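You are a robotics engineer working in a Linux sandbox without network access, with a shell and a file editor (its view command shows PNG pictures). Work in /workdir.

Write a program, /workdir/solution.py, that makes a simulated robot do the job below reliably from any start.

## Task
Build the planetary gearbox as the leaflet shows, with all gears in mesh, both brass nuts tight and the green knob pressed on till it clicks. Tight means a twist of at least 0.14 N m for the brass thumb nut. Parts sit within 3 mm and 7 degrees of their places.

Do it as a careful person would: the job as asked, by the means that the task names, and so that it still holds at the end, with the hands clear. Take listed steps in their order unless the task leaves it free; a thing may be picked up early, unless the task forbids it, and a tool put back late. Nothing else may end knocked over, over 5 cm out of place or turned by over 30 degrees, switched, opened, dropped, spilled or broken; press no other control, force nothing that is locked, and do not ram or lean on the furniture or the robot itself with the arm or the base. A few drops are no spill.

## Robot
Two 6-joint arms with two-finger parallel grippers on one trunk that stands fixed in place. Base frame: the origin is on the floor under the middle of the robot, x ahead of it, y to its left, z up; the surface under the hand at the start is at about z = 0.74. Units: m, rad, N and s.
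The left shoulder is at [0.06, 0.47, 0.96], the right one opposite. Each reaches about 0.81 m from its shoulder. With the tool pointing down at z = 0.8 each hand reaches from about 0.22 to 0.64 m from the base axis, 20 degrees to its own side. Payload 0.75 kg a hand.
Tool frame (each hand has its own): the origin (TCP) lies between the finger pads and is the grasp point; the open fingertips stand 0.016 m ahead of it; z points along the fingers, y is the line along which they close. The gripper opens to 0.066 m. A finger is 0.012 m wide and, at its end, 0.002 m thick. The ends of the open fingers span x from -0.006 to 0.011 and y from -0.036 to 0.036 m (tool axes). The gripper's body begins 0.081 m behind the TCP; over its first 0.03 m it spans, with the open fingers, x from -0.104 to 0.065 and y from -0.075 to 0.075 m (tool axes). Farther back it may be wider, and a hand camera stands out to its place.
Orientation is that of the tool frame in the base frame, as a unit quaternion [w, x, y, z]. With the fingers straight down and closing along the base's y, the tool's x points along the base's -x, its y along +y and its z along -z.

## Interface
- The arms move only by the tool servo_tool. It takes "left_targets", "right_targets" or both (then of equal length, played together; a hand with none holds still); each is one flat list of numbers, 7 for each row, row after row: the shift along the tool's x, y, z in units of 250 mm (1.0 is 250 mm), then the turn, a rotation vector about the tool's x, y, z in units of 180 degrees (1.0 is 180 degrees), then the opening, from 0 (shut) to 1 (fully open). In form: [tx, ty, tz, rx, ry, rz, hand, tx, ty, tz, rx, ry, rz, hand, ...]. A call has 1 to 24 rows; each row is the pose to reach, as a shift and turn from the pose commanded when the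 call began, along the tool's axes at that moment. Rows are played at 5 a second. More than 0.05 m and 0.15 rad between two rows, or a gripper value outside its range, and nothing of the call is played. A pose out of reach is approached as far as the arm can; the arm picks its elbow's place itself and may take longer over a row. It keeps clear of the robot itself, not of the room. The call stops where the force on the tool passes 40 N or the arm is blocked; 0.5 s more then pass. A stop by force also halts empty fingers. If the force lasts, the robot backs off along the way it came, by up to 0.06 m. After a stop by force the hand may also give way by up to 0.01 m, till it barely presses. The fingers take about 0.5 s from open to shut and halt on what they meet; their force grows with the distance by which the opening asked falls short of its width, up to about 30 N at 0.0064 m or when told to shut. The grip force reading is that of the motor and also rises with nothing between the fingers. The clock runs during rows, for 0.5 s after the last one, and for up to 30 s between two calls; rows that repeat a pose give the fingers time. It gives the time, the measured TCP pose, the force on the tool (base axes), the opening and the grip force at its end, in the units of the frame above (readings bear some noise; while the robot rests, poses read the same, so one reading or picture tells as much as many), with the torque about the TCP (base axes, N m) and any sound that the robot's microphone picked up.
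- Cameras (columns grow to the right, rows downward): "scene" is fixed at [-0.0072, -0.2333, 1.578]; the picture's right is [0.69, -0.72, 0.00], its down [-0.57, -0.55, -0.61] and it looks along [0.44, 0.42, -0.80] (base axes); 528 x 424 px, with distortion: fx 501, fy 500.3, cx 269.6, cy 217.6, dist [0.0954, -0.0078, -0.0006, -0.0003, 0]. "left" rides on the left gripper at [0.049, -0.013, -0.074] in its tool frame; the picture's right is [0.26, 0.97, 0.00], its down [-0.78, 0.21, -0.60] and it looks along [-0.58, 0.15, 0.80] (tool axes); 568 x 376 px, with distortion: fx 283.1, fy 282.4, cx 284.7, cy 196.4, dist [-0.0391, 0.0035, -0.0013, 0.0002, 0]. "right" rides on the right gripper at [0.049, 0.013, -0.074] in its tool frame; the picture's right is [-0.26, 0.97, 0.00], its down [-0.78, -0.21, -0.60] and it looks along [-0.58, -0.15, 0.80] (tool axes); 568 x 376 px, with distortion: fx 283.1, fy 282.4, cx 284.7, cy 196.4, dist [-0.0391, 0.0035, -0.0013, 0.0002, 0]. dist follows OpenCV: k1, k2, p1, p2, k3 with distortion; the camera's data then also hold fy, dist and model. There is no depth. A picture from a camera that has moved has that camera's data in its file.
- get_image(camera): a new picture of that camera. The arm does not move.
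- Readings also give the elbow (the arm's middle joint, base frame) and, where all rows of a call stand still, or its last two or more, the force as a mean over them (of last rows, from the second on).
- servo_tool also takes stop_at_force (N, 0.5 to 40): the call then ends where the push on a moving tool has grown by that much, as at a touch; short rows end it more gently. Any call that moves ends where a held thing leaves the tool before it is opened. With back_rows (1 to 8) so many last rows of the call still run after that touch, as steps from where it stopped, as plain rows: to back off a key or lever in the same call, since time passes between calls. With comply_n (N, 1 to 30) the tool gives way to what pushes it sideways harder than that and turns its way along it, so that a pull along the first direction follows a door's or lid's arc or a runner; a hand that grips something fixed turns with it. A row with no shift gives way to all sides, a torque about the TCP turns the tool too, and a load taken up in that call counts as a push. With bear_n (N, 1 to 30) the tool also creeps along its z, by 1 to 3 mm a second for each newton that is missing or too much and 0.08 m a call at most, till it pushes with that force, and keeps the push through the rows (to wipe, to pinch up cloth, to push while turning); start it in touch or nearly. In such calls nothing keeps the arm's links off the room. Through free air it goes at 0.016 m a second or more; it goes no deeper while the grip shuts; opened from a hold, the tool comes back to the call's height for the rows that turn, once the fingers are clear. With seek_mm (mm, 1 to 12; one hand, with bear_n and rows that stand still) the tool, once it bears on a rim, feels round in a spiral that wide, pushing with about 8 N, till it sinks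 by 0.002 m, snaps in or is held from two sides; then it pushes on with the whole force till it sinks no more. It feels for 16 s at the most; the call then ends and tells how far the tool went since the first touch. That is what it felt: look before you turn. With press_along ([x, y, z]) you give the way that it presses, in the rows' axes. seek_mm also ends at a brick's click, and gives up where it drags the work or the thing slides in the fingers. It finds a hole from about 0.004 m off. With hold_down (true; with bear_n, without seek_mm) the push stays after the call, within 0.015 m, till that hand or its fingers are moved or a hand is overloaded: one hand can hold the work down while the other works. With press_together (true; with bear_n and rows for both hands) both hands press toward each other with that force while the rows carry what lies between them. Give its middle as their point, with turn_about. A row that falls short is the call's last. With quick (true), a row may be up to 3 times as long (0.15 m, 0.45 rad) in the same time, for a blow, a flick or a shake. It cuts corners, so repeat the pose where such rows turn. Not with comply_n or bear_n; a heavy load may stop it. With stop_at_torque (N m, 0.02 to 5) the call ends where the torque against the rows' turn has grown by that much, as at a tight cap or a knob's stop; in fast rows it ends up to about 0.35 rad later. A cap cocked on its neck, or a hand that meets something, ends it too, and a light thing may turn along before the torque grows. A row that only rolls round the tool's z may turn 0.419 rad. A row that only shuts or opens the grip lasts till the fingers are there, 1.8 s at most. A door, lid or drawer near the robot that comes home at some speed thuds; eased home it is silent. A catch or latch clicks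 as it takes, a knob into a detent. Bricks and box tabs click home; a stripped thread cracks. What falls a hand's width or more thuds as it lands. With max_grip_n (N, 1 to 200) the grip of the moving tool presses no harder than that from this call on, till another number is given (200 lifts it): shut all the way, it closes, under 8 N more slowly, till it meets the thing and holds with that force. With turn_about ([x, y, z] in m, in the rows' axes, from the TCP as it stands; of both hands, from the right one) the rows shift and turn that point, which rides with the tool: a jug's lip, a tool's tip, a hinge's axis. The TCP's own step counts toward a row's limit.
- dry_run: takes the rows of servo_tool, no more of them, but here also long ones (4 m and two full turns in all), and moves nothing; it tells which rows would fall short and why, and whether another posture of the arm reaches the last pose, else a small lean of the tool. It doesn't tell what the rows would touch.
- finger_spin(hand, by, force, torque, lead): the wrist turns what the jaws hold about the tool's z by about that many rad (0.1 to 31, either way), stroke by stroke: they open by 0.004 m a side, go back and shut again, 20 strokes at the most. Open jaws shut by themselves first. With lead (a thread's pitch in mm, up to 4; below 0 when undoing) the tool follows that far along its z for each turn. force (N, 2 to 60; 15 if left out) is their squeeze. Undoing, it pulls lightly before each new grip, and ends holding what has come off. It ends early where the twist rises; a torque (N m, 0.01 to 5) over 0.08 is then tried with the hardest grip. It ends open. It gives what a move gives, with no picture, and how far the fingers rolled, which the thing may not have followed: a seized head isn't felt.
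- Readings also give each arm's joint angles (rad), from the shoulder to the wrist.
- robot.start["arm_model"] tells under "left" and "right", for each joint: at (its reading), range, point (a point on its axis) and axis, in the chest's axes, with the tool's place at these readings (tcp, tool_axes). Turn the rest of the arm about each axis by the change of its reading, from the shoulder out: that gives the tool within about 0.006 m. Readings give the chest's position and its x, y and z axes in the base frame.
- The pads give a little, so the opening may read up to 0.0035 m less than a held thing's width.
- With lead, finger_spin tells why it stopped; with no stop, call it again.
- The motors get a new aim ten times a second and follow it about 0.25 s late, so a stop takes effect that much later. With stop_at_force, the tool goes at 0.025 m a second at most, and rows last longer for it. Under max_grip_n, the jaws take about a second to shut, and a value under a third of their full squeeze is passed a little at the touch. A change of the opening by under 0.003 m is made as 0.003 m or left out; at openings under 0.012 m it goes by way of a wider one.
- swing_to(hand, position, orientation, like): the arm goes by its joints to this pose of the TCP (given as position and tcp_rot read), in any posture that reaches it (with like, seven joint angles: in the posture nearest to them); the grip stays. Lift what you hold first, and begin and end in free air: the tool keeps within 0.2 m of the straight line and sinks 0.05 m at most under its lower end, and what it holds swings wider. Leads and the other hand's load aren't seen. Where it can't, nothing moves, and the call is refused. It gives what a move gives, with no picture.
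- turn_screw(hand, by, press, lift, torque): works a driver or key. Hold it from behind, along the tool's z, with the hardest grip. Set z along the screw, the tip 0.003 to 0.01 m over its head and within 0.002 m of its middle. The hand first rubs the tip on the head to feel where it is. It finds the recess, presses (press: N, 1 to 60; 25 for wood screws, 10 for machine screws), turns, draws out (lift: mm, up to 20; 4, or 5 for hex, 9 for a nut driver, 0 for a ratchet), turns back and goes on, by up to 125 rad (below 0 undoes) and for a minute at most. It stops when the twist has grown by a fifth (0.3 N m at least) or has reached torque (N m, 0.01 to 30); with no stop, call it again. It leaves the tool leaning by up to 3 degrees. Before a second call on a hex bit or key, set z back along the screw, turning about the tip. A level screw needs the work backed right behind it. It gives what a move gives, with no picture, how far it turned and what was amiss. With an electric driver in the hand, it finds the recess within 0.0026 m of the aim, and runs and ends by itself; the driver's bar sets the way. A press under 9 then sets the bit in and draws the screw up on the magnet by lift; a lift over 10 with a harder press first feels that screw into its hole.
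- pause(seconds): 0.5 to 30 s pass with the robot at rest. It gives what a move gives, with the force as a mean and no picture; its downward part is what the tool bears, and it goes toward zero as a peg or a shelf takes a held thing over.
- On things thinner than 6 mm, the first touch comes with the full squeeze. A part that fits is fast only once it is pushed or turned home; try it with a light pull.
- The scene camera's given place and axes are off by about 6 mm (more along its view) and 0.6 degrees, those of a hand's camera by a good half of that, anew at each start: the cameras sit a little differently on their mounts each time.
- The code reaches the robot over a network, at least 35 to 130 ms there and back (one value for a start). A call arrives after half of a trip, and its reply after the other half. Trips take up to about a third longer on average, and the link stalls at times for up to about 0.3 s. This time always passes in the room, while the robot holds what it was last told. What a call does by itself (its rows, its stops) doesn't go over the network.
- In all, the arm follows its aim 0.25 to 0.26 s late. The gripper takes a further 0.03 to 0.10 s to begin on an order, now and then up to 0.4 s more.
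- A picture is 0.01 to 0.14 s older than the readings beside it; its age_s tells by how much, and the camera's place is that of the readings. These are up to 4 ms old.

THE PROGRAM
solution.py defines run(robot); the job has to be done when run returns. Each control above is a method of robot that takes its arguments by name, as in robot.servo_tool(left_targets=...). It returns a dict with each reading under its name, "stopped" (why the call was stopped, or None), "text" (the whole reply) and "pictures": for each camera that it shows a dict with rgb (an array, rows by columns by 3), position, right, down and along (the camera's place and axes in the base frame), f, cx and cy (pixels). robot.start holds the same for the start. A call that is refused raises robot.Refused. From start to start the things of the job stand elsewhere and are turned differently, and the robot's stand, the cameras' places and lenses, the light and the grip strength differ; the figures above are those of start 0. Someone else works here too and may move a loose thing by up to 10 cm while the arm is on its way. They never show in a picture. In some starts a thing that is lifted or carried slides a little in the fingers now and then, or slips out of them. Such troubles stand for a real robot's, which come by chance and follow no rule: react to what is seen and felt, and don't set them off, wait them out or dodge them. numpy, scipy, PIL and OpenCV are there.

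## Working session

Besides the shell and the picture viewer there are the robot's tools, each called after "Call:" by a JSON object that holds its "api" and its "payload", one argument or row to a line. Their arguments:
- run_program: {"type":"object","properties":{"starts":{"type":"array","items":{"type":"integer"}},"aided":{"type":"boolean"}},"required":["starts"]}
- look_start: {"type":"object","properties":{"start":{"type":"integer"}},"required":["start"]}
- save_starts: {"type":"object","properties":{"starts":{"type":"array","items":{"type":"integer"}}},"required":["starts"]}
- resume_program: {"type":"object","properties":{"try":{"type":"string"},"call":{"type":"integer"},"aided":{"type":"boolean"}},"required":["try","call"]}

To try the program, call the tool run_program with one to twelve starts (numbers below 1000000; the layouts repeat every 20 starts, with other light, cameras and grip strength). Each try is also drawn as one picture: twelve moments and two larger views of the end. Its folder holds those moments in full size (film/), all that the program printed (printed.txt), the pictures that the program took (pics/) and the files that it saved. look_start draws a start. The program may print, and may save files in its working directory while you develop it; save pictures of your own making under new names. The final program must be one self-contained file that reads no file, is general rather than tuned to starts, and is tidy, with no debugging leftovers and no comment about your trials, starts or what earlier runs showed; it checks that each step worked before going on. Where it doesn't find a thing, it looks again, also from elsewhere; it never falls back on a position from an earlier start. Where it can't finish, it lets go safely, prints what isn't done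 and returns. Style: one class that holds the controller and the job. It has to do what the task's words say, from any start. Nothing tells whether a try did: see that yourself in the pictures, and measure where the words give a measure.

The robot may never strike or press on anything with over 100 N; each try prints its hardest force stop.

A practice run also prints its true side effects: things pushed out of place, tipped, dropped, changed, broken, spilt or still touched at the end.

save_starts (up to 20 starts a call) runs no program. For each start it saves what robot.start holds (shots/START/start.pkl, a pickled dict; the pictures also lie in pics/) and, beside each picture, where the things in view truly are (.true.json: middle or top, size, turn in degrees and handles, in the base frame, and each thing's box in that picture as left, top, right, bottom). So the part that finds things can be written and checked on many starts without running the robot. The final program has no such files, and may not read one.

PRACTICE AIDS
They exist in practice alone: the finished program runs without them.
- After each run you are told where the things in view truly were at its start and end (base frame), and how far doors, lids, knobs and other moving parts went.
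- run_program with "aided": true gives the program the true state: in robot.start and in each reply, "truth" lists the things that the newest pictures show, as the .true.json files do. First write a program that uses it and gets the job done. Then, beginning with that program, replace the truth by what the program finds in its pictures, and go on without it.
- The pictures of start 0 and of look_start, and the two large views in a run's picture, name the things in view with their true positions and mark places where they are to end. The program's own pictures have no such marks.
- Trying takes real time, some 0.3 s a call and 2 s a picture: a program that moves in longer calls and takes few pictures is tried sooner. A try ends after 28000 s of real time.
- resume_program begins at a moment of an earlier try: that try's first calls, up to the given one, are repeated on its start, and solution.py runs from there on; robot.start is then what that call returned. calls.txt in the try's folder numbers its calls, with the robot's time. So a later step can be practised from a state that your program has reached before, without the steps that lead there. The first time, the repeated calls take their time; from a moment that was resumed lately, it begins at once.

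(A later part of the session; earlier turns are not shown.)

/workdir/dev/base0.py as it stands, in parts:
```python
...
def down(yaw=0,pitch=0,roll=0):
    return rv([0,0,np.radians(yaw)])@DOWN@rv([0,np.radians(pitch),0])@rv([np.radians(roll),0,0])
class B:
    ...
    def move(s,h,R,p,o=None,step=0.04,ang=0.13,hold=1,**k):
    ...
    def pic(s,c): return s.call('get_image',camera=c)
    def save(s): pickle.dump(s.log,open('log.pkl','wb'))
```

View /workdir/v/a.png

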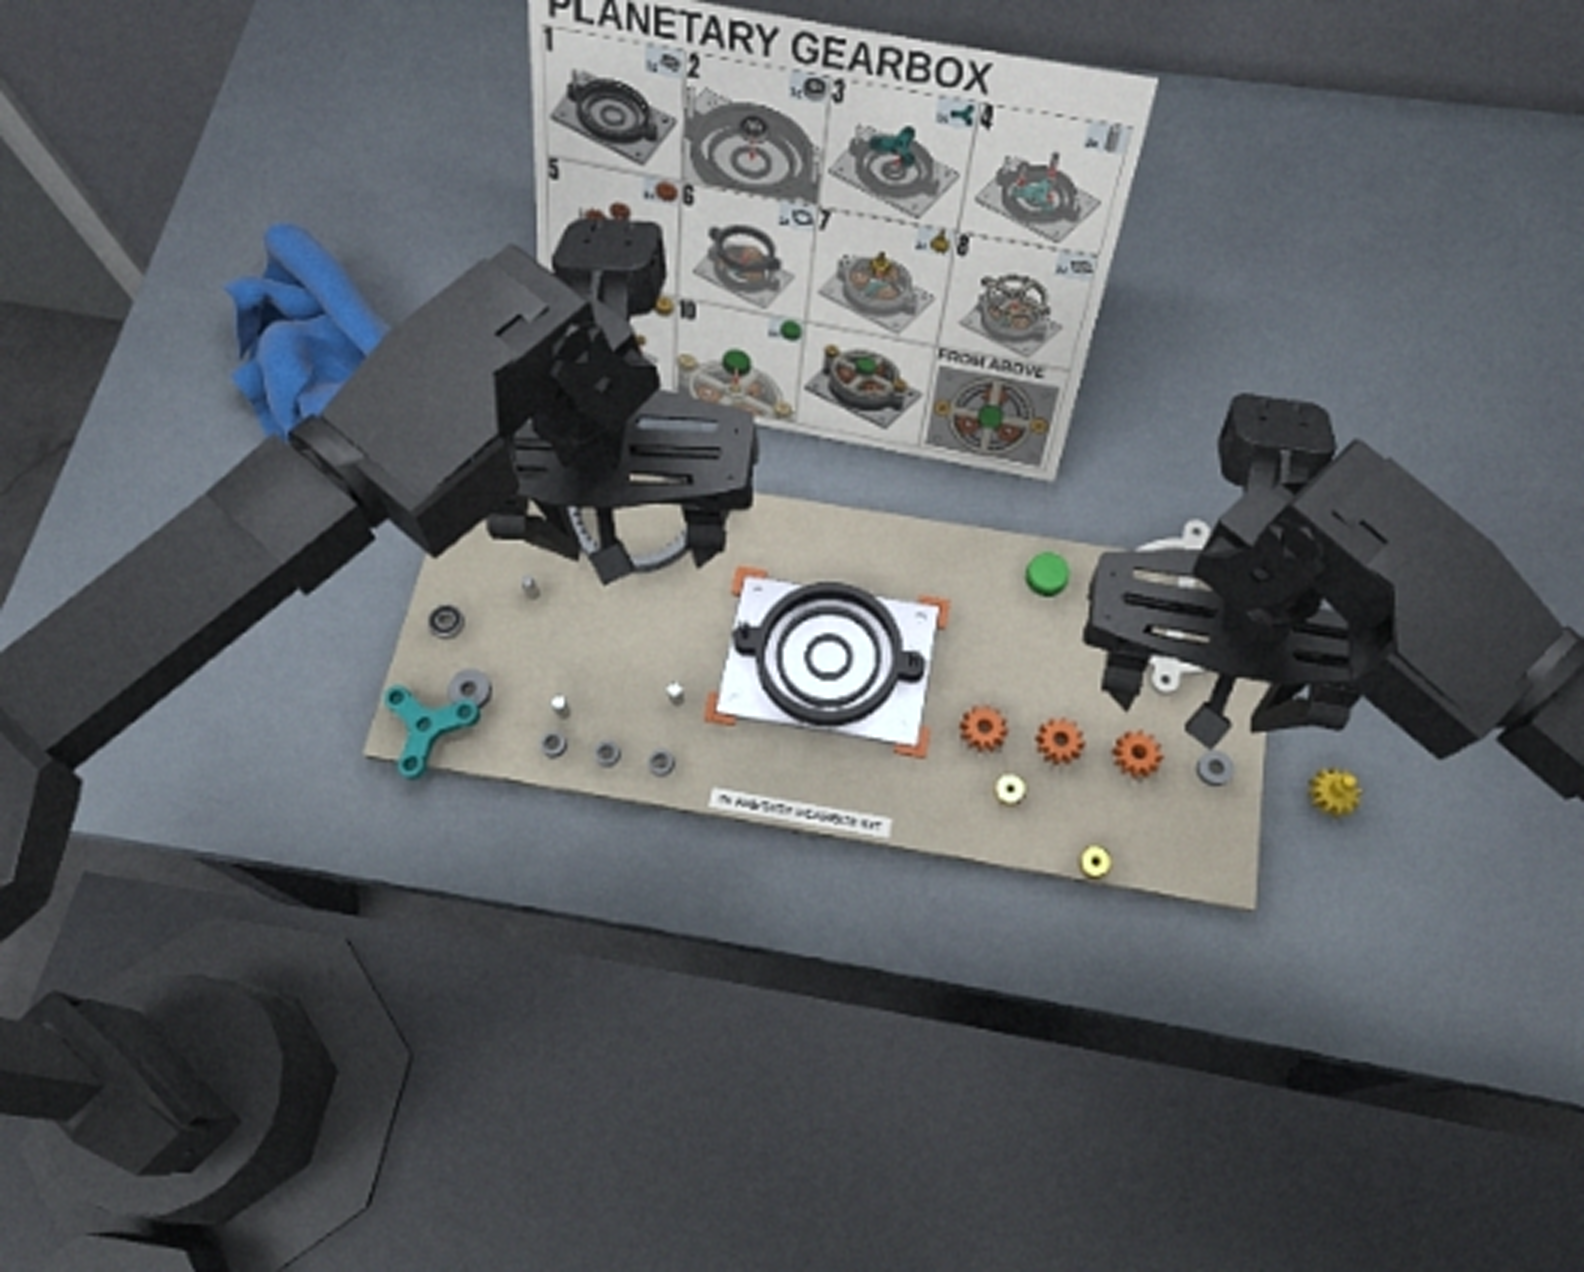

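```bash
cd /workdir; cat > dev/geo0.py <<'E'
import pickle,numpy as np,cv2
def ray(p,u,v):
    K=np.array([[p['f'],0,p['cx']],[0,p['fy'],p['cy']],[0,0,1]])
    x,y=cv2.undistortPoints(np.array([[[u,v]]],float),K,np.array(p['dist'],float))[0,0]
    d=x*np.array(p['right'])+y*np.array(p['down'])+np.array(p['along']); return np.array(p['position']),d
def onz(p,u,v,z):
    o,d=ray(p,u,v); return o+d*(z-o[2])/d[2]
E
python3 -c "
import sys; sys.path.insert(0,'dev')
from geo0 import *
p=pickle.load(open('shots/19/start.pkl','rb'))['pictures']['scene']
print(onz(p,1055/3,480/3,.74))
for z in (.9,.95,1,1.05): print(onz(p,1158/3,78/3,z))
for uv in [(364,755),(1256,908),(553,744),(607,753),(661,762),(468,688),(1215,768),(715,712),(917,745),(940,604),(742,577)]: print(uv,onz(p,uv[0]/3,uv[1]/3,.755)-[.43,.17,0])
p=pickle.load(open('shots/0/start.pkl','rb'))['pictures']['scene']
print(onz(p,781/3,352/3,.74),onz(p,1207/3,618/3,.74),onz(p,1346/3,481/3,.74))
for z in (.9,.95,1,1.05): print(onz(p,1440/3,218/3,z))
"
```

```text
[0.60326783 0.01088665 0.74      ]
[ 0.85727041 -0.00494744  0.9       ]
[0.80844309 0.00198923 0.95      ]
[0.75961577 0.00892589 1.        ]
[0.71078844 0.01586256 1.05      ]
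(364, 755) [-0.14987293  0.30738419  0.755     ]
(1256, 908) [-0.1428585  -0.33368802  0.755     ]
(553, 744) [-0.11743905  0.17623291  0.755     ]
(607, 753) [-0.11700779  0.13604677  0.755     ]
(661, 762) [-0.11655006  0.09593626  0.755     ]
(468, 688) [-0.08671452  0.24833029  0.755     ]
(1215, 768) [-0.04718121 -0.29873242  0.755     ]
(715, 712) [-0.07189398  0.06529877  0.755     ]
(917, 745) [-0.06975131 -0.0852473   0.755     ]
(940, 604) [ 0.0441103  -0.08502511  0.755     ]
(742, 577) [0.0386062  0.06749334 0.755     ]
[0.66342051 0.44047343 0.74      ] [0.67164644 0.02588956 0.74      ] [0.85358349 0.02768313 0.74      ]
[0.95364547 0.0691755  0.9       ]
[0.88278666 0.04686905 0.95      ]
[0.81192785 0.02456259 1.        ]
[0.74106904 0.00225614 1.05      ]
```

```bash
cd /workdir; cat dev/base0.py > solution.py; cat >> solution.py <<'E'
def run(robot):
    b=B(robot)
    print(robot.start.keys()); print([x for x in dir(robot) if not x.startswith('_')])
    r=b.move('left',down(),[0.40,0.30,1.0]); print(r['text']); print(r.keys())
    r=b.move('right',down(),[0.36,-0.35,1.0]); print(r['text'])
    r=b.pic('scene'); print(r['text']); print(r.keys()); print(r.get('truth'))
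    c=np.array([0.69,0.13,0.87]); n=np.array([-.87,0,.49]); u=np.array([.49,0,.87])
    for a,ys in((0.07,(0.13,0.0,-0.12)),(0.0,(-0.12,0,0.13)),(-0.06,(0.13,0,-0.12))):
      for y in ys:
        b.move('left',down(0,-25),c+n*0.07+u*a+[0,y,0]); b.pic('left')
    b.move('left',down(),[0.45,0.07,0.95]); b.pic('left')
    b.move('left',down(),[0.45,0.07,0.84]); b.pic('left')
    b.move('left',down(0,30),[0.43,0.07,0.85]); b.pic('left')
    b.move('left',down(0,-30),[0.43,0.07,0.83]); b.pic('left')
    b.save()
E
```

```text
(no output)
```

Call:
{"api": "run_program", "payload": {
  "starts": [16],
  "aided": true
}}

```text
start 16: the program ran to its end; ended at 27 s after 29 calls; force stops 0; side effects: none; picture: runs/003_start16/film.png
truly, at the start (base frame, m): black ball bearing middle [0.39, 0.408, 0.744], turned 14.0 degrees; teal planet carrier middle [0.337, 0.323, 0.762], turned -113.0 degrees; steel planet axle middle [0.256, -0.03, 0.745], turned 86.0 degrees; orange planet gear middle [0.292, 0.079, 0.755], turned 130.0 degrees; steel planet axle middle [0.362, 0.226, 0.764], turned -98.0 degrees; orange planet gear middle [0.288, -0.165, 0.754], turned 97.0 degrees; steel planet axle middle [0.411, 0.315, 0.764], turned 111.0 degrees; orange planet gear middle [0.35, -0.115, 0.759], turned 105.0 degrees; grey ring gear middle [0.492, 0.265, 0.759], turned -90.0 degrees; yellow sun gear middle [0.357, -0.232, 0.775], turned 176.0 degrees; white gearbox cover middle [0.518, -0.195, 0.758], turned 15.0 degrees; brass thumb nut middle [0.332, -0.06, 0.758], turned -90.0 degrees; brass thumb nut middle [0.399, -0.081, 0.758], turned -46.0 degrees; green drive knob middle [0.284, -0.252, 0.747], turned -54.0 degrees; black gearbox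 housing middle [0.43, 0.07, 0.779], turned -90.0 degrees; gearbox kit board middle [0.43, 0.07, 0.75], turned -90.0 degrees
truly, at the end (base frame, m): teal planet carrier middle [0.337, 0.323, 0.762], turned -113.0 degrees; steel planet axle middle [0.256, -0.03, 0.745], turned 86.0 degrees; orange planet gear middle [0.292, 0.079, 0.755], turned 130.0 degrees; steel planet axle middle [0.362, 0.226, 0.764], turned -98.0 degrees; orange planet gear middle [0.288, -0.165, 0.754], turned 97.0 degrees; steel planet axle middle [0.411, 0.315, 0.764], turned 111.0 degrees; orange planet gear middle [0.35, -0.115, 0.759], turned 105.0 degrees; grey ring gear middle [0.492, 0.265, 0.759], turned -90.0 degrees; yellow sun gear middle [0.357, -0.232, 0.775], turned 176.0 degrees; white gearbox cover middle [0.518, -0.195, 0.758], turned 15.0 degrees; brass thumb nut middle [0.332, -0.06, 0.758], turned -90.0 degrees; brass thumb nut middle [0.399, -0.081, 0.758], turned -46.0 degrees; green drive knob middle [0.284, -0.252, 0.747], turned -54.0 degrees; black gearbox housing middle [0.43, 0.07, 0.779], turned -90.0 degrees; gearbox kit board middle [0.43, 0.07, 0.75], turned -90.0 degrees; leaflet middle [0.677, 0.172, 0.873], turned -89.0 degrees
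752, 0.806]}, {'name': 'gearbox kit board', 'centre': [0.43, 0.07, 0.75], 'size': [0.64, 0.26, 0.021], 'yaw': -90.0, 'tilt': 0, 'foot_top_z': [0.74, 0.761]}]
4 servo_tool 0.63 stopped None [] 6.0
   err [ 1.  -0.9  0.1] [-0.2  0.4 -0. ] F [-30.7, 12.4, -7.6] [-0.2, -0.32, -0.05] w 0.066 0.0
5 get_image 0.43 stopped None ['left'] None
6 servo_tool 0.35 stopped None [] 7.3
   err [ 1.  93.3  0.6] [-0.1  0.2 -0.2] F [-7.8, 4.2, 0.3] [-0.2, -0.26, -0.13] w 0.066 0.0
7 get_image 0.42 stopped None ['left'] None
8 servo_tool 0.28 stopped None [] 8.3
   err [ -1.  209.5  -3.1] [ 0.1  0.6 -0.1] F [-5.6, 3.8, 2.1] [-0.19, -0.29, -0.13] w 0.066 0.0
9 get_image 0.43 stopped None ['left'] None
10 servo_tool 0.44 stopped None [] 10.0
   err [ -1.2 207.4 -22.7] [ 0.9  2.  -0. ] F [27.6, -14.4, -1.4] [0.13, 0.41, 0.05] w 0.066 0.0
11 get_image 0.57 stopped None ['left'] None
12 servo_tool 0.45 stopped None [] 11.6
   err [ -3.7 204.7 -17.1] [ 0.4  1.9 -0. ] F [23.4, -7.4, -2.0] [0.16, 0.39, 0.05] w 0.066 0.1
13 get_image 0.41 stopped None ['left'] None
14 servo_tool 0.51 stopped None [] 13.4
   err [ -1.6 202.5 -19.1] [-0.3  1.9 -0.2] F [22.8, -1.0, -2.5] [0.09, 0.42, -0.01] w 0.066 0.0
15 get_image 0.43 stopped None ['left'] None
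16 servo_tool 0.37 stopped None [] 14.8
   err [ -3.5 202.9 -18.2] [-0.3  1.8 -0.1] F [19.6, -0.6, -5.0] [0.07, 0.42, -0.04] w 0.066 0.0
17 get_image 0.35 stopped None ['left'] None
18 servo_tool 0.49 stopped None [] 16.6
   err [ -1.7 208.2  -1.1] [-0.2 -0.1 -0. ] F [-17.3, 7.0, 1.5] [-0.18, -0.33, -0.05] w 0.066 0.0
19 get_image 0.54 stopped None ['left'] None
20 servo_tool 0.42 stopped None [] 18.1
   err [ -0.3 212.2  -1.2] [ 0.   0.  -0.1] F [-18.4, 11.0, 0.9] [-0.25, -0.28, -0.09] w 0.066 0.1
21 get_image 0.38 stopped None ['left'] None
22 servo_tool 0.51 stopped None [] 20.2
   err [  1.3 208.2 -11.6] [ 0.3  0.9 -0. ] F [17.1, -9.5, -0.5] [-0.14, -0.18, 0.04] w 0.066 0.1
23 get_image 0.40 stopped None ['left'] None
24 servo_tool 0.39 stopped None [] 21.9
   err [  0. 207.   0.] [-0.3 -0.7  0. ] F [3.4, -1.3, 6.0] [0.12, 0.38, 0.03] w 0.066 0.0
25 get_image 0.52 stopped None ['left'] None
26 servo_tool 0.50 stopped None [] 23.9
   err [ -0.5 206.7  -1.7] [ 0.2 -0.8 -0.2] F [-19.6, 7.2, 1.1] [0.0, -0.41, 0.03] w 0.066 0.0
27 get_image 0.46 stopped None ['left'] None
28 servo_tool 0.66 stopped None [] 26.7
   err [ -0.6 209.3  -9.2] [0.9 0.6 0.2] F [11.7, -8.4, -7.1] [0.28, 0.1, 0.22] w 0.066 0.1
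29 get_image 0.47 stopped None ['left'] None
```

```bash
cd /workdir; ls runs runs/*
```

```text
runs:
002_start4
003_start16

runs/002_start4:
pics

runs/003_start16:
calls.txt
film
film.png
log.pkl
pics
printed.txt
solution.py
```

```bash
cd /workdir/runs/003_start16; cut -c1-600 printed.txt | head -90; cat calls.txt | cut -c1-300 | head -20; ls pics; python3 -c "
import pickle
L=pickle.load(open('log.pkl','rb'))
for i in (3,5,7): print(L[i][2]['text'])
"
```

```text
dict_keys(['stopped', 'text', 'time_s', 'left_position', 'left_tcp_rot', 'left_contact_force', 'left_wrist_torque', 'left_width', 'left_grasp_force', 'left_joint angles', 'left_elbow', 'right_position', 'right_tcp_rot', 'right_contact_force', 'right_wrist_torque', 'right_width', 'right_grasp_force', 'right_joint angles', 'right_elbow', 'chest position', 'chest axes', 'truth', 'pictures', 'arm_model'])
['Refused', 'start']
1 servo_tool 0.35 stopped None [] 1.2
   err [ 1.9 -1.1  4.2] [-0.3 -0.5  0. ] F [1.8, -0.1, 6.8] [0.12, 0.38, -0.03] w 0.066 0.0
time_s: 1.2
left_position: [0.4019, 0.2989, 1.0042]
left_tcp_rot: [0.004, 0.0, 1.0, -0.003]
left_contact_force: [1.8, -0.1, 6.8]
left_wrist_torque: [0.12, 0.38, -0.03]
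left_width: 0.066
left_grasp_force: 0.0
left_joint angles: [0.464, 0.084, 0.0, 1.655, 0.0, 1.395, 0.464]
left_elbow: [0.136, 0.4321, 1.2539]
right_position: [0.3469, -0.0712, 0.9641]
right_tcp_rot: [-0.004, 0.0, 1.0, -0.006]
right_contact_force: [7.0, 9.2, 4.4]
right_wrist_torque: [-0.3, 0.3, -0.02]
right_width: 0.066
right_grasp_force: 0.1
right_joint angles: [0.948, 0.497, 0.0, 1.176, -0.002, 1.482, 0.948]
right_elbow: [0.1739, -0.3108, 1.195]
left joints allow a turn about the tool's z of: [3.491, -2.443]
chest position: [-0.0, 0.0001, 0.96]
chest axes: [[1.0, 0.0, 0.0], [0.0, 1.0, 0.0], [0.0, 0.0, 1.0]]
dict_keys(['stopped', 'text', 'time_s', 'left_position', 'left_tcp_rot', 'left_contact_force', 'left_wrist_torque', 'left_width', 'left_grasp_force', 'left_joint angles', 'left_elbow', 'right_position', 'right_tcp_rot', 'right_contact_force', 'right_wrist_torque', 'right_width', 'right_grasp_force', 'right_joint angles', 'right_elbow', "left joints allow a turn about the tool's z of", 'chest position', 'chest axes', 'truth', 'pictures'])
2 servo_tool 0.64 stopped None [] 3.6
   err [ 1.5  3.5 -4.7] [0.3 0.7 0. ] F [13.7, 6.7, 0.6] [0.07, -0.44, -0.03] w 0.066 0.0
time_s: 3.6
left_position: [0.4013, 0.2988, 1.0036]
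left_tcp_rot: [0.004, 0.0, 1.0, -0.002]
left_contact_force: [1.0, 0.3, 5.5]
left_wrist_torque: [0.07, 0.32, -0.01]
left_width: 0.066
left_grasp_force: 0.1
left_joint angles: [0.464, 0.084, 0.0, 1.656, 0.0, 1.395, 0.464]
left_elbow: [0.136, 0.4321, 1.2539]
right_position: [0.3615, -0.3465, 0.9953]
right_tcp_rot: [-0.006, 0.0, 1.0, 0.003]
right_contact_force: [13.7, 6.7, 0.6]
right_wrist_torque: [0.07, -0.44, -0.03]
right_width: 0.066
right_grasp_force: 0.0
right_joint angles: [0.382, -0.079, 0.0, 1.881, 0.01, 1.349, 0.379]
right_elbow: [0.0929, -0.457, 1.2641]
right joints allow a turn about the tool's z of: [2.618, -3.316]
chest position: [-0.0, 0.0001, 0.96]
chest axes: [[1.0, 0.0, 0.0], [0.0, 1.0, 0.0], [0.0, 0.0, 1.0]]
3 get_image 0.51 stopped None ['scene'] None
taken
dict_keys(['stopped', 'text', 'taken', 'truth', 'pictures'])
[{'name': 'black ball bearing', 'centre': [0.39, 0.408, 0.744], 'size': [0.026, 0.026, 0.008], 'yaw': 14.0, 'tilt': 0, 'foot_top_z': [0.74, 0.748]}, {'name': 'teal planet carrier', 'centre': [0.337, 0.323, 0.762], 'size': [0.07, 0.063, 0.017], 'yaw': -113.0, 'tilt': 6, 'foot_top_z': [0.748, 0.775]}, {'name': 'steel planet axle', 'centre': [0.256, -0.03, 0.745], 'size': [0.01, 0.01, 0.024], 'yaw': 86.0, 'tilt': 90, 'foot_top_z': [0.738, 0.752]}, {'name': 'orange planet gear', 'centre': [0.292, 0.079, 0.755], 'size': [0.035, 0.035, 0.014], 'yaw': 130.0, 'tilt': 35, 'foot_top_z': [0.735, 0.775]},
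4 servo_tool 0.63 stopped None [] 6.0
   err [ 1.  -0.9  0.1] [-0.2  0.4 -0. ] F [-30.7, 12.4, -7.6] [-0.2, -0.32, -0.05] w 0.066 0.0
5 get_image 0.43 stopped None ['left'] None
6 servo_tool 0.35 stopped None [] 7.3
   err [ 1.  93.3  0.6] [-0.1  0.2 -0.2] F [-7.8, 4.2, 0.3] [-0.2, -0.26, -0.13] w 0.066 0.0
7 get_image 0.42 stopped None ['left'] None
8 servo_tool 0.28 stopped None [] 8.3
   err [ -1.  209.5  -3.1] [ 0.1  0.6 -0.1] F [-5.6, 3.8, 2.1] [-0.19, -0.29, -0.13] w 0.066 0.0
9 get_image 0.43 stopped None ['left'] None
10 servo_tool 0.44 stopped None [] 10.0
   err [ -1.2 207.4 -22.7] [ 0.9  2.  -0. ] F [27.6, -14.4, -1.4] [0.13, 0.41, 0.05] w 0.066 0.0
11 get_image 0.57 stopped None ['left'] None
12 servo_tool 0.45 stopped None [] 11.6
   err [ -3.7 204.7 -17.1] [ 0.4  1.9 -0. ] F [23.4, -7.4, -2.0] [0.16, 0.39, 0.05] w 0.066 0.1
13 get_image 0.41 stopped None ['left'] None
14 servo_tool 0.51 stopped None [] 13.4
   err [ -1.6 202.5 -19.1] [-0.3  1.9 -0.2] F [22.8, -1.0, -2.5] [0.09, 0.42, -0.01] w 0.066 0.0
15 get_image 0.43 stopped None ['left'] None
16 servo_tool 0.37 stopped None [] 14.8
   err [ -3.5 202.9 -18.2] [-0.3  1.8 -0.1] F [19.6, -0.6, -5.0] [0.07, 0.42, -0.04] w 0.066 0.0
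17 get_image 0.35 stopped None ['left'] None
18 servo_tool 0.49 stopped None [] 16.6
   err [ -1.7 208.2  -1.1] [-0.2 -0.1 -0. ] F [-17.3, 7.0, 1.5] [-0.18, -0.33, -0.05] w 0.066 0.0
19 get_image 0.54 stopped None ['left'] None
20 servo_tool 0.42 stopped None [] 18.1
   err [ -0.3 212.2  -1.2] [ 0.   0.  -0.1] F [-18.4, 11.0, 0.9] [-0.25, -0.28, -0.09] w 0.066 0.1
21 get_image 0.38 stopped None ['left'] None
22 servo_tool 0.51 stopped None [] 20.2
   err [  1.3 208.2 -11.6] [ 0.3  0.9 -0. ] F [17.1, -9.5, -0.5] [-0.14, -0.18, 0.04] w 0.066 0.1
23 get_image 0.40 stopped None ['left'] None
24 servo_tool 0.39 stopped None [] 21.9
   err [  0. 207.   0.] [-0.3 -0.7  0. ] F [3.4, -1.3, 6.0] [0.12, 0.38, 0.03] w 0.066 0.0
25 get_image 0.52 stopped None ['left'] None
26 servo_tool 0.50 stopped None [] 23.9
   err [ -0.5 206.7  -1.7] [ 0.2 -0.8 -0.2] F [-19.6, 7.2, 1.1] [0.0, -0.41, 0.03] w 0.066 0.0
27 get_image 0.46 stopped None ['left'] None
28 servo_tool 0.66 stopped None [] 26.7
   err [ -0.6 209.3  -9.2] [0.9 0.6 0.2] F [11.7, -8.4, -7.1] [0.28, 0.1, 0.22] w 0.066 0.1
29 get_image 0.47 stopped None ['left'] None
1 1.2 s servo_tool
2 3.6 s servo_tool
3 3.8 s get_image
4 6.0 s servo_tool
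5 6.2 s get_image
6 7.3 s servo_tool
7 7.5 s get_image
8 8.3 s servo_tool
9 8.5 s get_image
10 10.0 s servo_tool
11 10.1 s get_image
12 11.6 s servo_tool
13 11.8 s get_image
14 13.4 s servo_tool
15 13.5 s get_image
16 14.8 s servo_tool
17 14.9 s get_image
18 16.6 s servo_tool
19 16.7 s get_image
20 18.1 s servo_tool
000_left.json
000_left.png
000_right.json
000_right.png
000_scene.json
000_scene.png
003_scene.json
003_scene.png
005_left.json
005_left.png
007_left.json
007_left.png
009_left.json
009_left.png
012_left.json
012_left.png
014_left.json
014_left.png
016_left.json
016_left.png
018_left.json
018_left.png
021_left.json
021_left.png
023_left.json
023_left.png
025_left.json
025_left.png
028_left.json
028_left.png
030_left.json
030_left.png
032_left.json
032_left.png
time_s: 6.0
left_position: [0.6644, 0.2591, 0.9653]
left_tcp_rot: [0.213, 0.0, 0.977, -0.002]
left_contact_force: [-30.7, 12.4, -7.6]
left_wrist_torque: [-0.2, -0.32, -0.05]
left_width: 0.066
left_grasp_force: 0.0
left_joint angles: [0.384, 0.845, 0.0, 0.618, -0.159, 1.279, 0.398]
left_elbow: [0.3049, 0.3709, 1.115]
right_position: [0.3611, -0.3469, 0.9952]
right_tcp_rot: [-0.006, 0.0, 1.0, 0.003]
right_contact_force: [12.0, 5.9, -0.2]
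right_wrist_torque: [0.06, -0.36, -0.02]
right_width: 0.066
right_grasp_force: 0.1
right_joint angles: [0.38, -0.08, 0.0, 1.883, 0.01, 1.349, 0.379]
right_elbow: [0.0929, -0.457, 1.2641]
left joints allow a turn about the tool's z of: [3.316, -2.618]
chest position: [-0.0, 0.0001, 0.96]
chest axes: [[1.0, 0.0, 0.0], [0.0, 1.0, 0.0], [0.0, 0.0, 1.0]]
time_s: 7.3
left_position: [0.6644, 0.2233, 0.9658]
left_tcp_rot: [0.215, 0.002, 0.977, -0.001]
left_contact_force: [-7.8, 4.2, 0.3]
left_wrist_torque: [-0.2, -0.26, -0.13]
left_width: 0.066
left_grasp_force: 0.0
left_joint angles: [0.442, 1.038, 0.0, 0.243, -0.178, 1.468, 0.421]
left_elbow: [0.3209, 0.347, 1.0611]
left hand out of reach, approached as far as the arm can: row 2 (row 2: the arm is stretched; short by 0.028 m and 0.0 rad)
right_position: [0.3611, -0.3471, 0.9953]
right_tcp_rot: [-0.006, 0.0, 1.0, 0.003]
right_contact_force: [11.0, 5.5, -1.0]
right_wrist_torque: [0.07, -0.38, -0.01]
right_width: 0.066
right_grasp_force: 0.1
right_joint angles: [0.38, -0.08, 0.0, 1.883, 0.01, 1.349, 0.379]
right_elbow: [0.0929, -0.457, 1.2641]
left joints allow a turn about the tool's z of: [3.491, -2.618]
chest position: [-0.0, 0.0001, 0.96]
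chest axes: [[1.0, 0.0, 0.0], [0.0, 1.0, 0.0], [0.0, 0.0, 1.0]]
time_s: 8.3
left_position: [0.6624, 0.2195, 0.9621]
left_tcp_rot: [0.211, 0.001, 0.977, 0.001]
left_contact_force: [-5.6, 3.8, 2.1]
left_wrist_torque: [-0.19, -0.29, -0.13]
left_width: 0.066
left_grasp_force: 0.0
left_joint angles: [0.449, 1.052, 0.0, 0.225, -0.18, 1.48, 0.428]
left_elbow: [0.3209, 0.3441, 1.0571]
left hand out of reach, approached as far as the arm can: row 1 (row 1: the arm is stretched; short by 0.034 m and 0.0 rad)
right_position: [0.3609, -0.3471, 0.9953]
right_tcp_rot: [-0.007, 0.0, 1.0, 0.003]
right_contact_force: [10.8, 4.6, -1.3]
right_wrist_torque: [0.03, -0.33, -0.04]
right_width: 0.066
right_grasp_force: 0.1
right_joint angles: [0.38, -0.082, 0.0, 1.883, 0.01, 1.351, 0.379]
right_elbow: [0.0919, -0.4571, 1.264]
left joints allow a turn about the tool's z of: [3.491, -2.618]
chest position: [-0.0, 0.0001, 0.96]
chest axes: [[1.0, 0.0, 0.0], [0.0, 1.0, 0.0], [0.0, 0.0, 1.0]]
```

View /workdir/runs/003_start16/film.png

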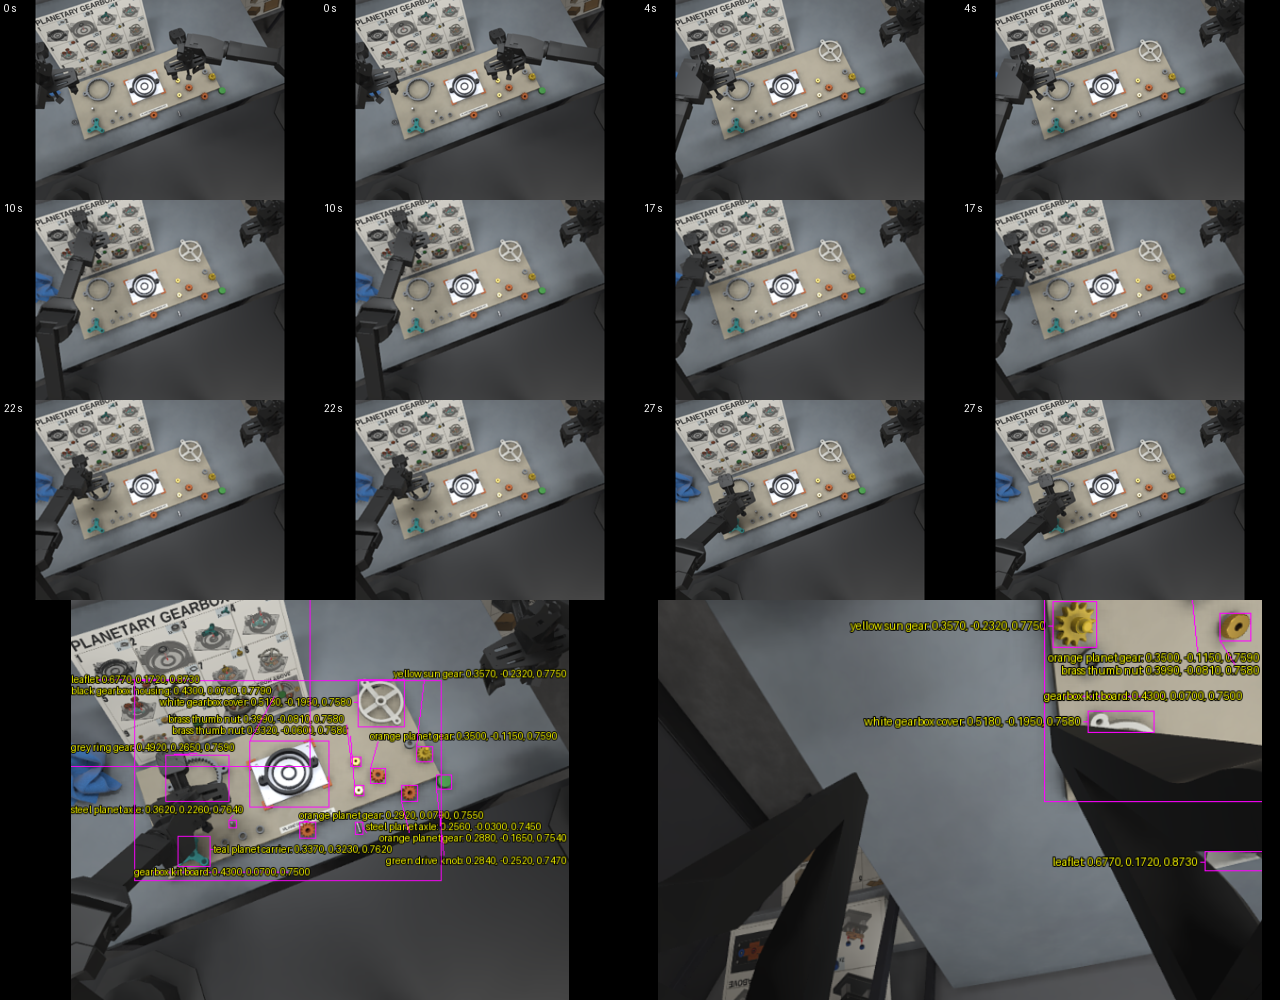

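```bash
cd /workdir; python3 -c "
import pickle,json,numpy as np
for s in range(20):
    d=pickle.load(open(f'shots/{s}/start.pkl','rb'))
    t=json.load(open(f'shots/{s}/pics/000_scene.true.json'))['things']
    H=np.array([x for x in t if 'housing' in x['name']][0]['centre'])
    m=d['arm_model']
    S={h:np.array(m[h]['point'][1])+d['chest position'] for h in m}
    print(s,H[:2],S['left'].round(3),S['right'].round(3),[round(float(np.linalg.norm((S[h]-H)[:2])),3) for h in S], [ (np.array(m[h]['axis'][0]), np.round(np.linalg.norm(np.diff(np.array(m[h]['point']+[m[h]['tcp']]),axis=0),axis=1),3)) for h in ['left']])
    for h in S:
        far=[(x['name'].split()[-1],round(float(np.linalg.norm((S[h]-x['centre'])[:2])),2)) for x in t if np.linalg.norm((S[h]-x['centre'])[:2])>0.59]
        #print('    ',h,far)
"
cd runs/003_start16/pics; python3 -c "
import cv2,numpy as np
ims=[cv2.imread(f'{i:03d}_left.png')[::-1,::-1] for i in (5,7,12,14,16,18,21,23,25,28,30,32)]
cv2.imwrite('/workdir/v/a.png',np.vstack([np.hstack(ims[i:i+3]) for i in range(0,12,3)]))"
```

```text
0 [0.48 0.17] [0.06 0.47 0.96] [ 0.06 -0.47  0.96] [0.516, 0.766] [(array([ 0.,  0., -1.]), array([0.048, 0.   , 0.306, 0.2  , 0.1  , 0.105, 0.095]))]
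1 [ 0.58 -0.03] [0.06 0.47 0.96] [ 0.06 -0.47  0.96] [0.721, 0.681] [(array([ 0.,  0., -1.]), array([0.048, 0.   , 0.306, 0.2  , 0.1  , 0.105, 0.095]))]
2 [0.43 0.07] [0.06 0.47 0.96] [ 0.06 -0.47  0.96] [0.545, 0.655] [(array([ 0.,  0., -1.]), array([0.048, 0.   , 0.306, 0.2  , 0.1  , 0.105, 0.095]))]
3 [0.43 0.07] [0.06 0.47 0.96] [ 0.06 -0.47  0.96] [0.545, 0.655] [(array([ 0.,  0., -1.]), array([0.048, 0.   , 0.306, 0.2  , 0.1  , 0.105, 0.095]))]
4 [ 0.53 -0.03] [0.06 0.47 0.96] [ 0.06 -0.47  0.96] [0.686, 0.644] [(array([ 0.,  0., -1.]), array([0.048, 0.   , 0.306, 0.2  , 0.1  , 0.105, 0.095]))]
5 [0.53 0.07] [0.06 0.47 0.96] [ 0.06 -0.47  0.96] [0.617, 0.716] [(array([ 0.,  0., -1.]), array([0.048, 0.   , 0.306, 0.2  , 0.1  , 0.105, 0.095]))]
6 [0.58 0.12] [0.06 0.47 0.96] [ 0.06 -0.47  0.96] [0.627, 0.786] [(array([ 0.,  0., -1.]), array([0.048, 0.   , 0.306, 0.2  , 0.1  , 0.105, 0.095]))]
7 [0.58 0.07] [0.06 0.47 0.96] [ 0.06 -0.47  0.96] [0.656, 0.75] [(array([ 0.,  0., -1.]), array([0.048, 0.   , 0.306, 0.2  , 0.1  , 0.105, 0.095]))]
8 [0.53 0.07] [0.06 0.47 0.96] [ 0.06 -0.47  0.96] [0.617, 0.716] [(array([ 0.,  0., -1.]), array([0.048, 0.   , 0.306, 0.2  , 0.1  , 0.105, 0.095]))]
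9 [0.43 0.02] [0.06 0.47 0.96] [ 0.06 -0.47  0.96] [0.583, 0.614] [(array([ 0.,  0., -1.]), array([0.048, 0.   , 0.306, 0.2  , 0.1  , 0.105, 0.095]))]
10 [0.48 0.02] [0.06 0.47 0.96] [ 0.06 -0.47  0.96] [0.616, 0.645] [(array([ 0.,  0., -1.]), array([0.048, 0.   , 0.306, 0.2  , 0.1  , 0.105, 0.095]))]
11 [0.53 0.12] [0.06 0.47 0.96] [ 0.06 -0.47  0.96] [0.586, 0.754] [(array([ 0.,  0., -1.]), array([0.048, 0.   , 0.306, 0.2  , 0.1  , 0.105, 0.095]))]
12 [ 0.48 -0.03] [0.06 0.47 0.96] [ 0.06 -0.47  0.96] [0.653, 0.608] [(array([ 0.,  0., -1.]), array([0.048, 0.   , 0.306, 0.2  , 0.1  , 0.105, 0.095]))]
13 [0.43 0.12] [0.06 0.47 0.96] [ 0.06 -0.47  0.96] [0.509, 0.696] [(array([ 0.,  0., -1.]), array([0.048, 0.   , 0.306, 0.2  , 0.1  , 0.105, 0.095]))]
14 [0.53 0.17] [0.06 0.47 0.96] [ 0.06 -0.47  0.96] [0.558, 0.794] [(array([ 0.,  0., -1.]), array([0.048, 0.   , 0.306, 0.2  , 0.1  , 0.105, 0.095]))]
15 [0.53 0.12] [0.06 0.47 0.96] [ 0.06 -0.47  0.96] [0.586, 0.755] [(array([ 0.,  0., -1.]), array([0.048, 0.   , 0.306, 0.2  , 0.1  , 0.105, 0.095]))]
16 [0.43 0.07] [0.06 0.47 0.96] [ 0.06 -0.47  0.96] [0.545, 0.655] [(array([ 0.,  0., -1.]), array([0.048, 0.   , 0.306, 0.2  , 0.1  , 0.105, 0.095]))]
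17 [0.48 0.12] [0.06 0.47 0.96] [ 0.06 -0.47  0.96] [0.547, 0.724] [(array([ 0.,  0., -1.]), array([0.048, 0.   , 0.306, 0.2  , 0.1  , 0.105, 0.095]))]
18 [0.43 0.07] [0.06 0.47 0.96] [ 0.06 -0.47  0.96] [0.545, 0.655] [(array([ 0.,  0., -1.]), array([0.048, 0.   , 0.306, 0.2  , 0.1  , 0.105, 0.095]))]
19 [0.43 0.17] [0.06 0.47 0.96] [ 0.06 -0.47  0.96] [0.476, 0.739] [(array([ 0.,  0., -1.]), array([0.048, 0.   , 0.306, 0.2  , 0.1  , 0.105, 0.095]))]
```

View /workdir/v/a.png

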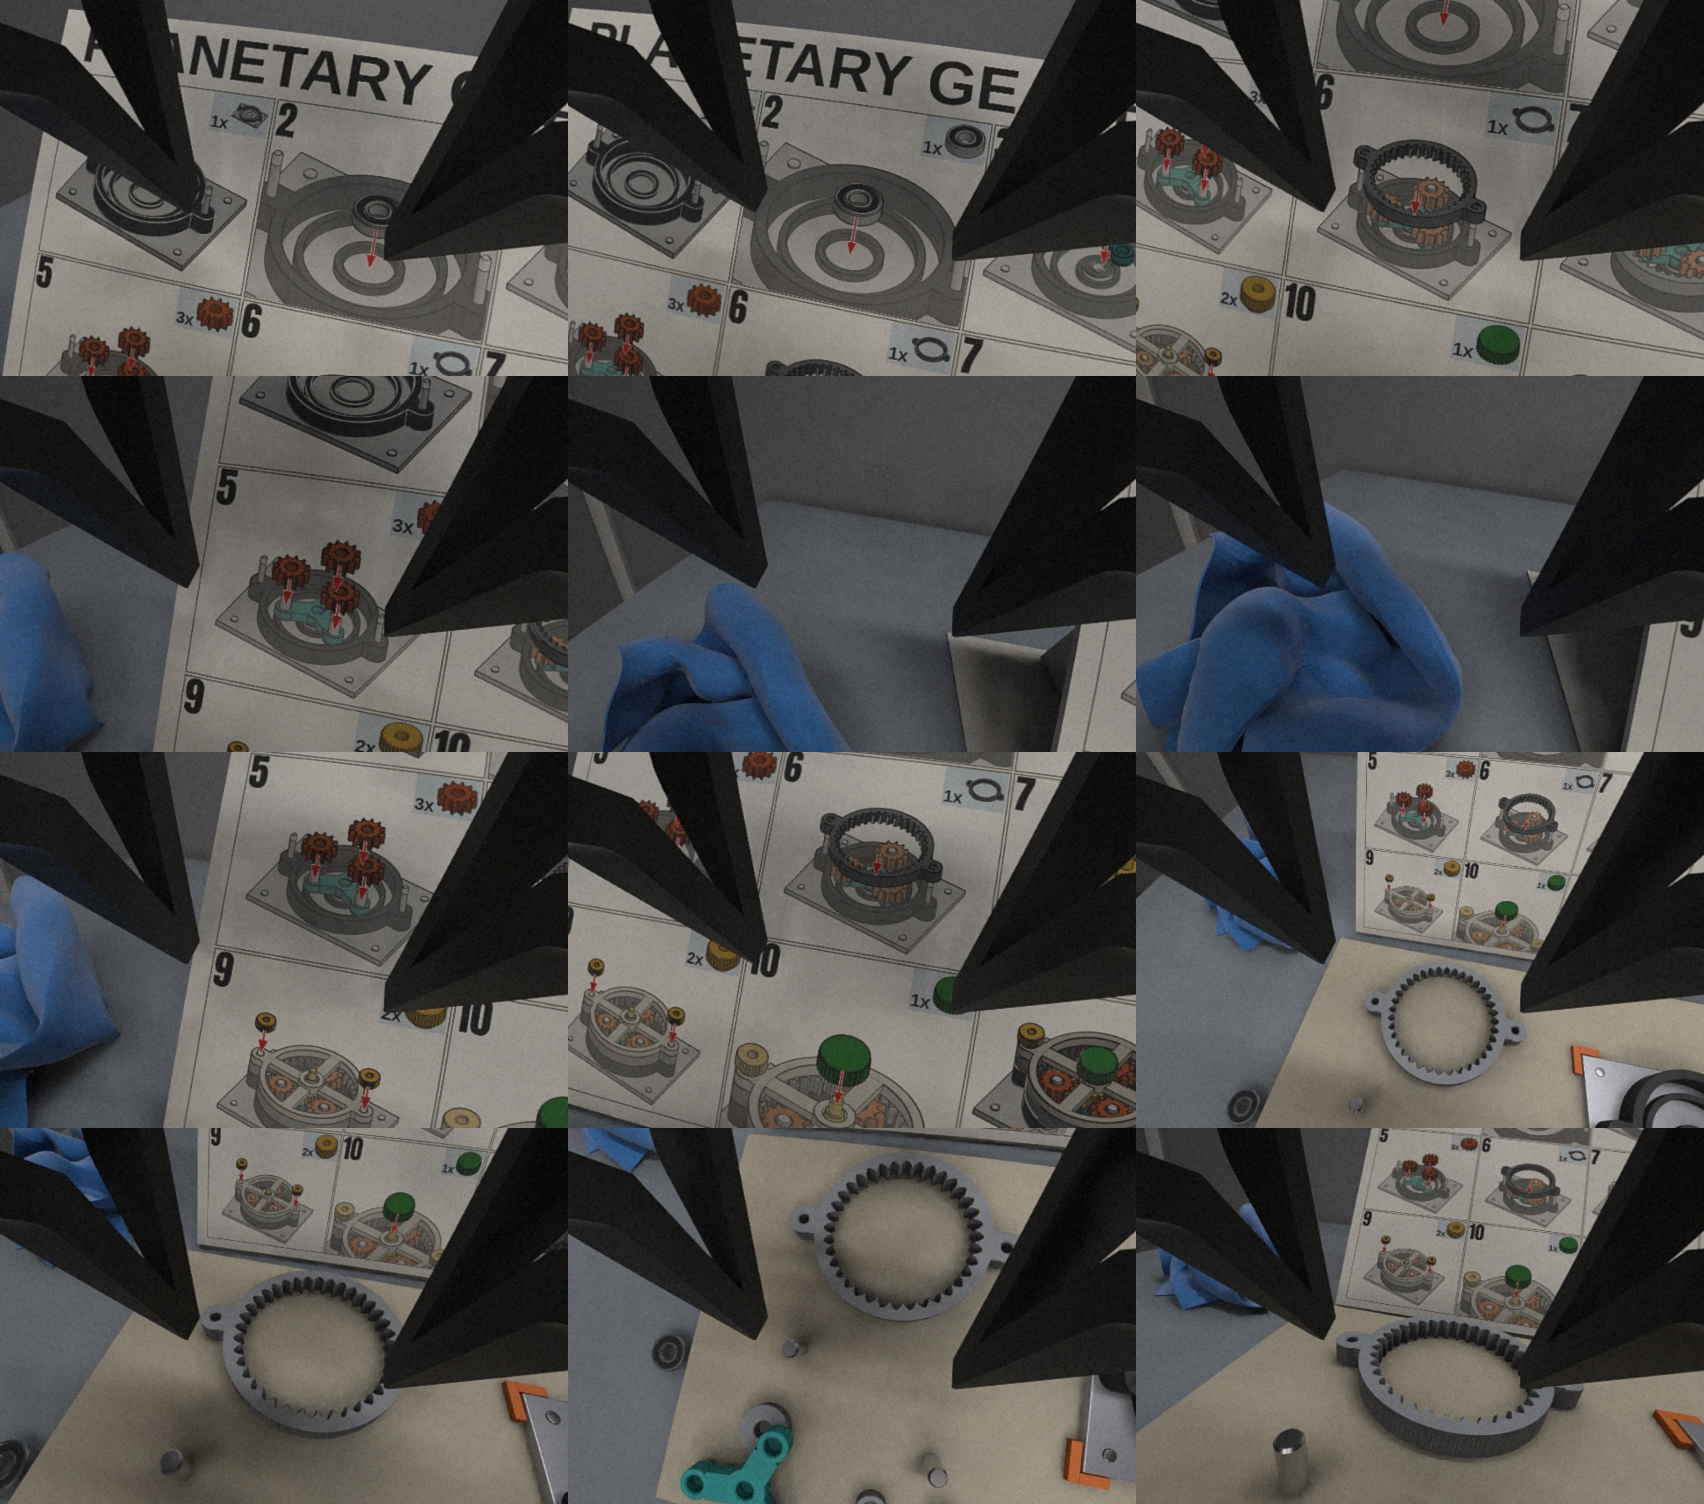

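```bash
cd /workdir; cat > dev/base1.py <<'E'
import numpy as np, pickle, time
from scipy.spatial.transform import Rotation as Rot
def quat2R(q): return Rot.from_quat([q[1],q[2],q[3],q[0]]).as_matrix()
def R2quat(R):
    q=Rot.from_matrix(R).as_quat(); return [float(x) for x in (q[3],q[0],q[1],q[2])]
def rv(v): return Rot.from_rotvec(v).as_matrix()
def logR(R): return Rot.from_matrix(R).as_rotvec()
def Rz(a): c,s=np.cos(a),np.sin(a); return np.array([[c,-s,0],[s,c,0],[0,0,1]])
def Ry(a): c,s=np.cos(a),np.sin(a); return np.array([[c,0,s],[0,1,0],[-s,0,c]])
DOWN=np.diag([-1.,1,-1])
def down(yaw=0,lean=0): return Rz(np.radians(yaw))@DOWN@Ry(-np.radians(lean))
SH={'left':np.array([.06,.47,.96]),'right':np.array([.06,-.47,.96])}
SG={'left':np.array([-1,1,1,-1,1,-1.]),'right':np.ones(6)}
L1=np.hypot(.06,.3);A1=np.arctan2(.06,.3);L2=.3;L3=.2
def fk(h,q,jac=False):
    q=q*SG[h]; R0=Rz(q[0]); R1=R0@Ry(q[1]); e=SH[h]+R1@[.06,0,.3]; R2=R1@Ry(q[2]); w=e+R2[:,2]*L2
    R3=R2@Rz(q[3]); R4=R3@Ry(q[4]); R=R4@Rz(q[5]); p=w+R[:,2]*L3
    if not jac: return R,p
    ax=np.array([[0,0,1],R0[:,1],R0[:,1],R2[:,2],R3[:,1],R[:,2]])*SG[h][:,None]; pt=np.array([SH[h],SH[h],e,w,w,w])
    return R,p,np.vstack([np.cross(ax,p-pt).T,ax.T])
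def ik(h,R,p):
    w=p-R[:,2]*L3-SH[h]; d=np.linalg.norm(w)
    if d>L1+L2-1e-4: return None
    q0=np.arctan2(w[1],w[0]); el=np.arctan2(np.hypot(w[0],w[1]),w[2])
    q1=el-np.arccos((L1**2+d*d-L2**2)/(2*L1*d))-A1; q2=np.arccos((d*d-L1**2-L2**2)/(2*L1*L2))+A1
    M=(Rz(q0)@Ry(q1+q2)).T@R
    return np.array([q0,q1,q2,np.arctan2(M[1,2],M[0,2]),np.arccos(np.clip(M[2,2],-1,1)),np.arctan2(M[2,1],-M[2,0])])*SG[h]
class B:
    def __init__(s,robot):
        s.r=robot; s.last=robot.start; s.cmd={h:s.pose(h) for h in('left','right')}; s.open={'left':1.,'right':1.}; s.log=[]
    def pose(s,h): return quat2R(s.last[h+'_tcp_rot']),np.array(s.last[h+'_position'])
    def call(s,name,tag=None,**k):
        r=getattr(s.r,name)(**k)
        if 'left_position' in r: s.last=r
        s.log.append(dict(name=name,k=k,r=r,tag=tag,last={a:b for a,b in s.last.items() if a!='pictures'},cmd={h:(c[0].copy(),c[1].copy()) for h,c in s.cmd.items()}))
        if r.get('stopped') or 'reach' in r['text']: print(len(s.log),name,'stopped',r.get('stopped'),[l for l in r['text'].split('\n') if 'reach' in l])
        return r
    def swing(s,h,R,p):
        s.cmd[h]=(R,np.array(p,float)); return s.call('swing_to',hand=h,position=[float(x) for x in p],orientation=R2quat(R))
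    def move(s,h,R,p,o=None,step=0.03,ang=0.12,hold=1,tag=None,**k):
        if o is not None: s.open[h]=o
        p=np.array(p,float)
        q=ik(h,R,p)
        if q is None or q[2]<0.3 or abs(q[5])>3.03 or q[4]>2.18: print('unreachable',h,p,q); return None
        while True:
            R0,p0=s.cmd[h]; d=R0.T@(p-p0); w=logR(R0.T@R)
            n=max(1,int(np.ceil(max(np.linalg.norm(d)/step,np.linalg.norm(w)/ang))))
            m=min(n,24-hold); rows=[]
            for i in list(range(1,m+1))+[m]*hold: rows+=list(d*i/n/.25)+list(w*i/n/np.pi)+[s.open[h]]
            s.cmd[h]=(R0@rv(w*m/n),p0+R0@d*m/n)
            r=s.call('servo_tool',tag=tag,**{h+'_targets':[float(x) for x in rows]},**k)
            if m==n or r['stopped']: return r
    def pic(s,c,tag=None): return s.call('get_image',tag=tag,camera=c)
    def save(s): pickle.dump(s.log,open('log.pkl','wb'))
E
cat dev/base1.py > solution.py; cat >> solution.py <<'E'
def run(robot):
    b=B(robot); h='left'
    b.swing('right',down(),[0.33,-0.3,1.0])
    for P,R in (([0.45,0.2,0.9],down(-30,0)),([0.55,0.07,0.9],down(-40,20))):
        P=np.array(P)
        b.swing(h,R,P); b.call('pause',seconds=1,tag='p'); b.call('pause',seconds=3,tag='p')
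        for ax in range(3):
            x=0
            for d in [2]*8+[-2]*16+[2]*8:
                x+=d; b.move(h,R,P+np.eye(3)[ax]*x/1000,tag='ax%d'%ax)
    rng=np.random.default_rng(0)
    for i in range(40):
        b.move(h,down(-30+rng.uniform(-30,30),rng.uniform(10,25)),np.array([0.45,0.2,0.92])+rng.uniform(-1,1,3)*[.1,.1,.04],tag='rand',hold=2)
    b.save()
E
```

```text
(no output)
```

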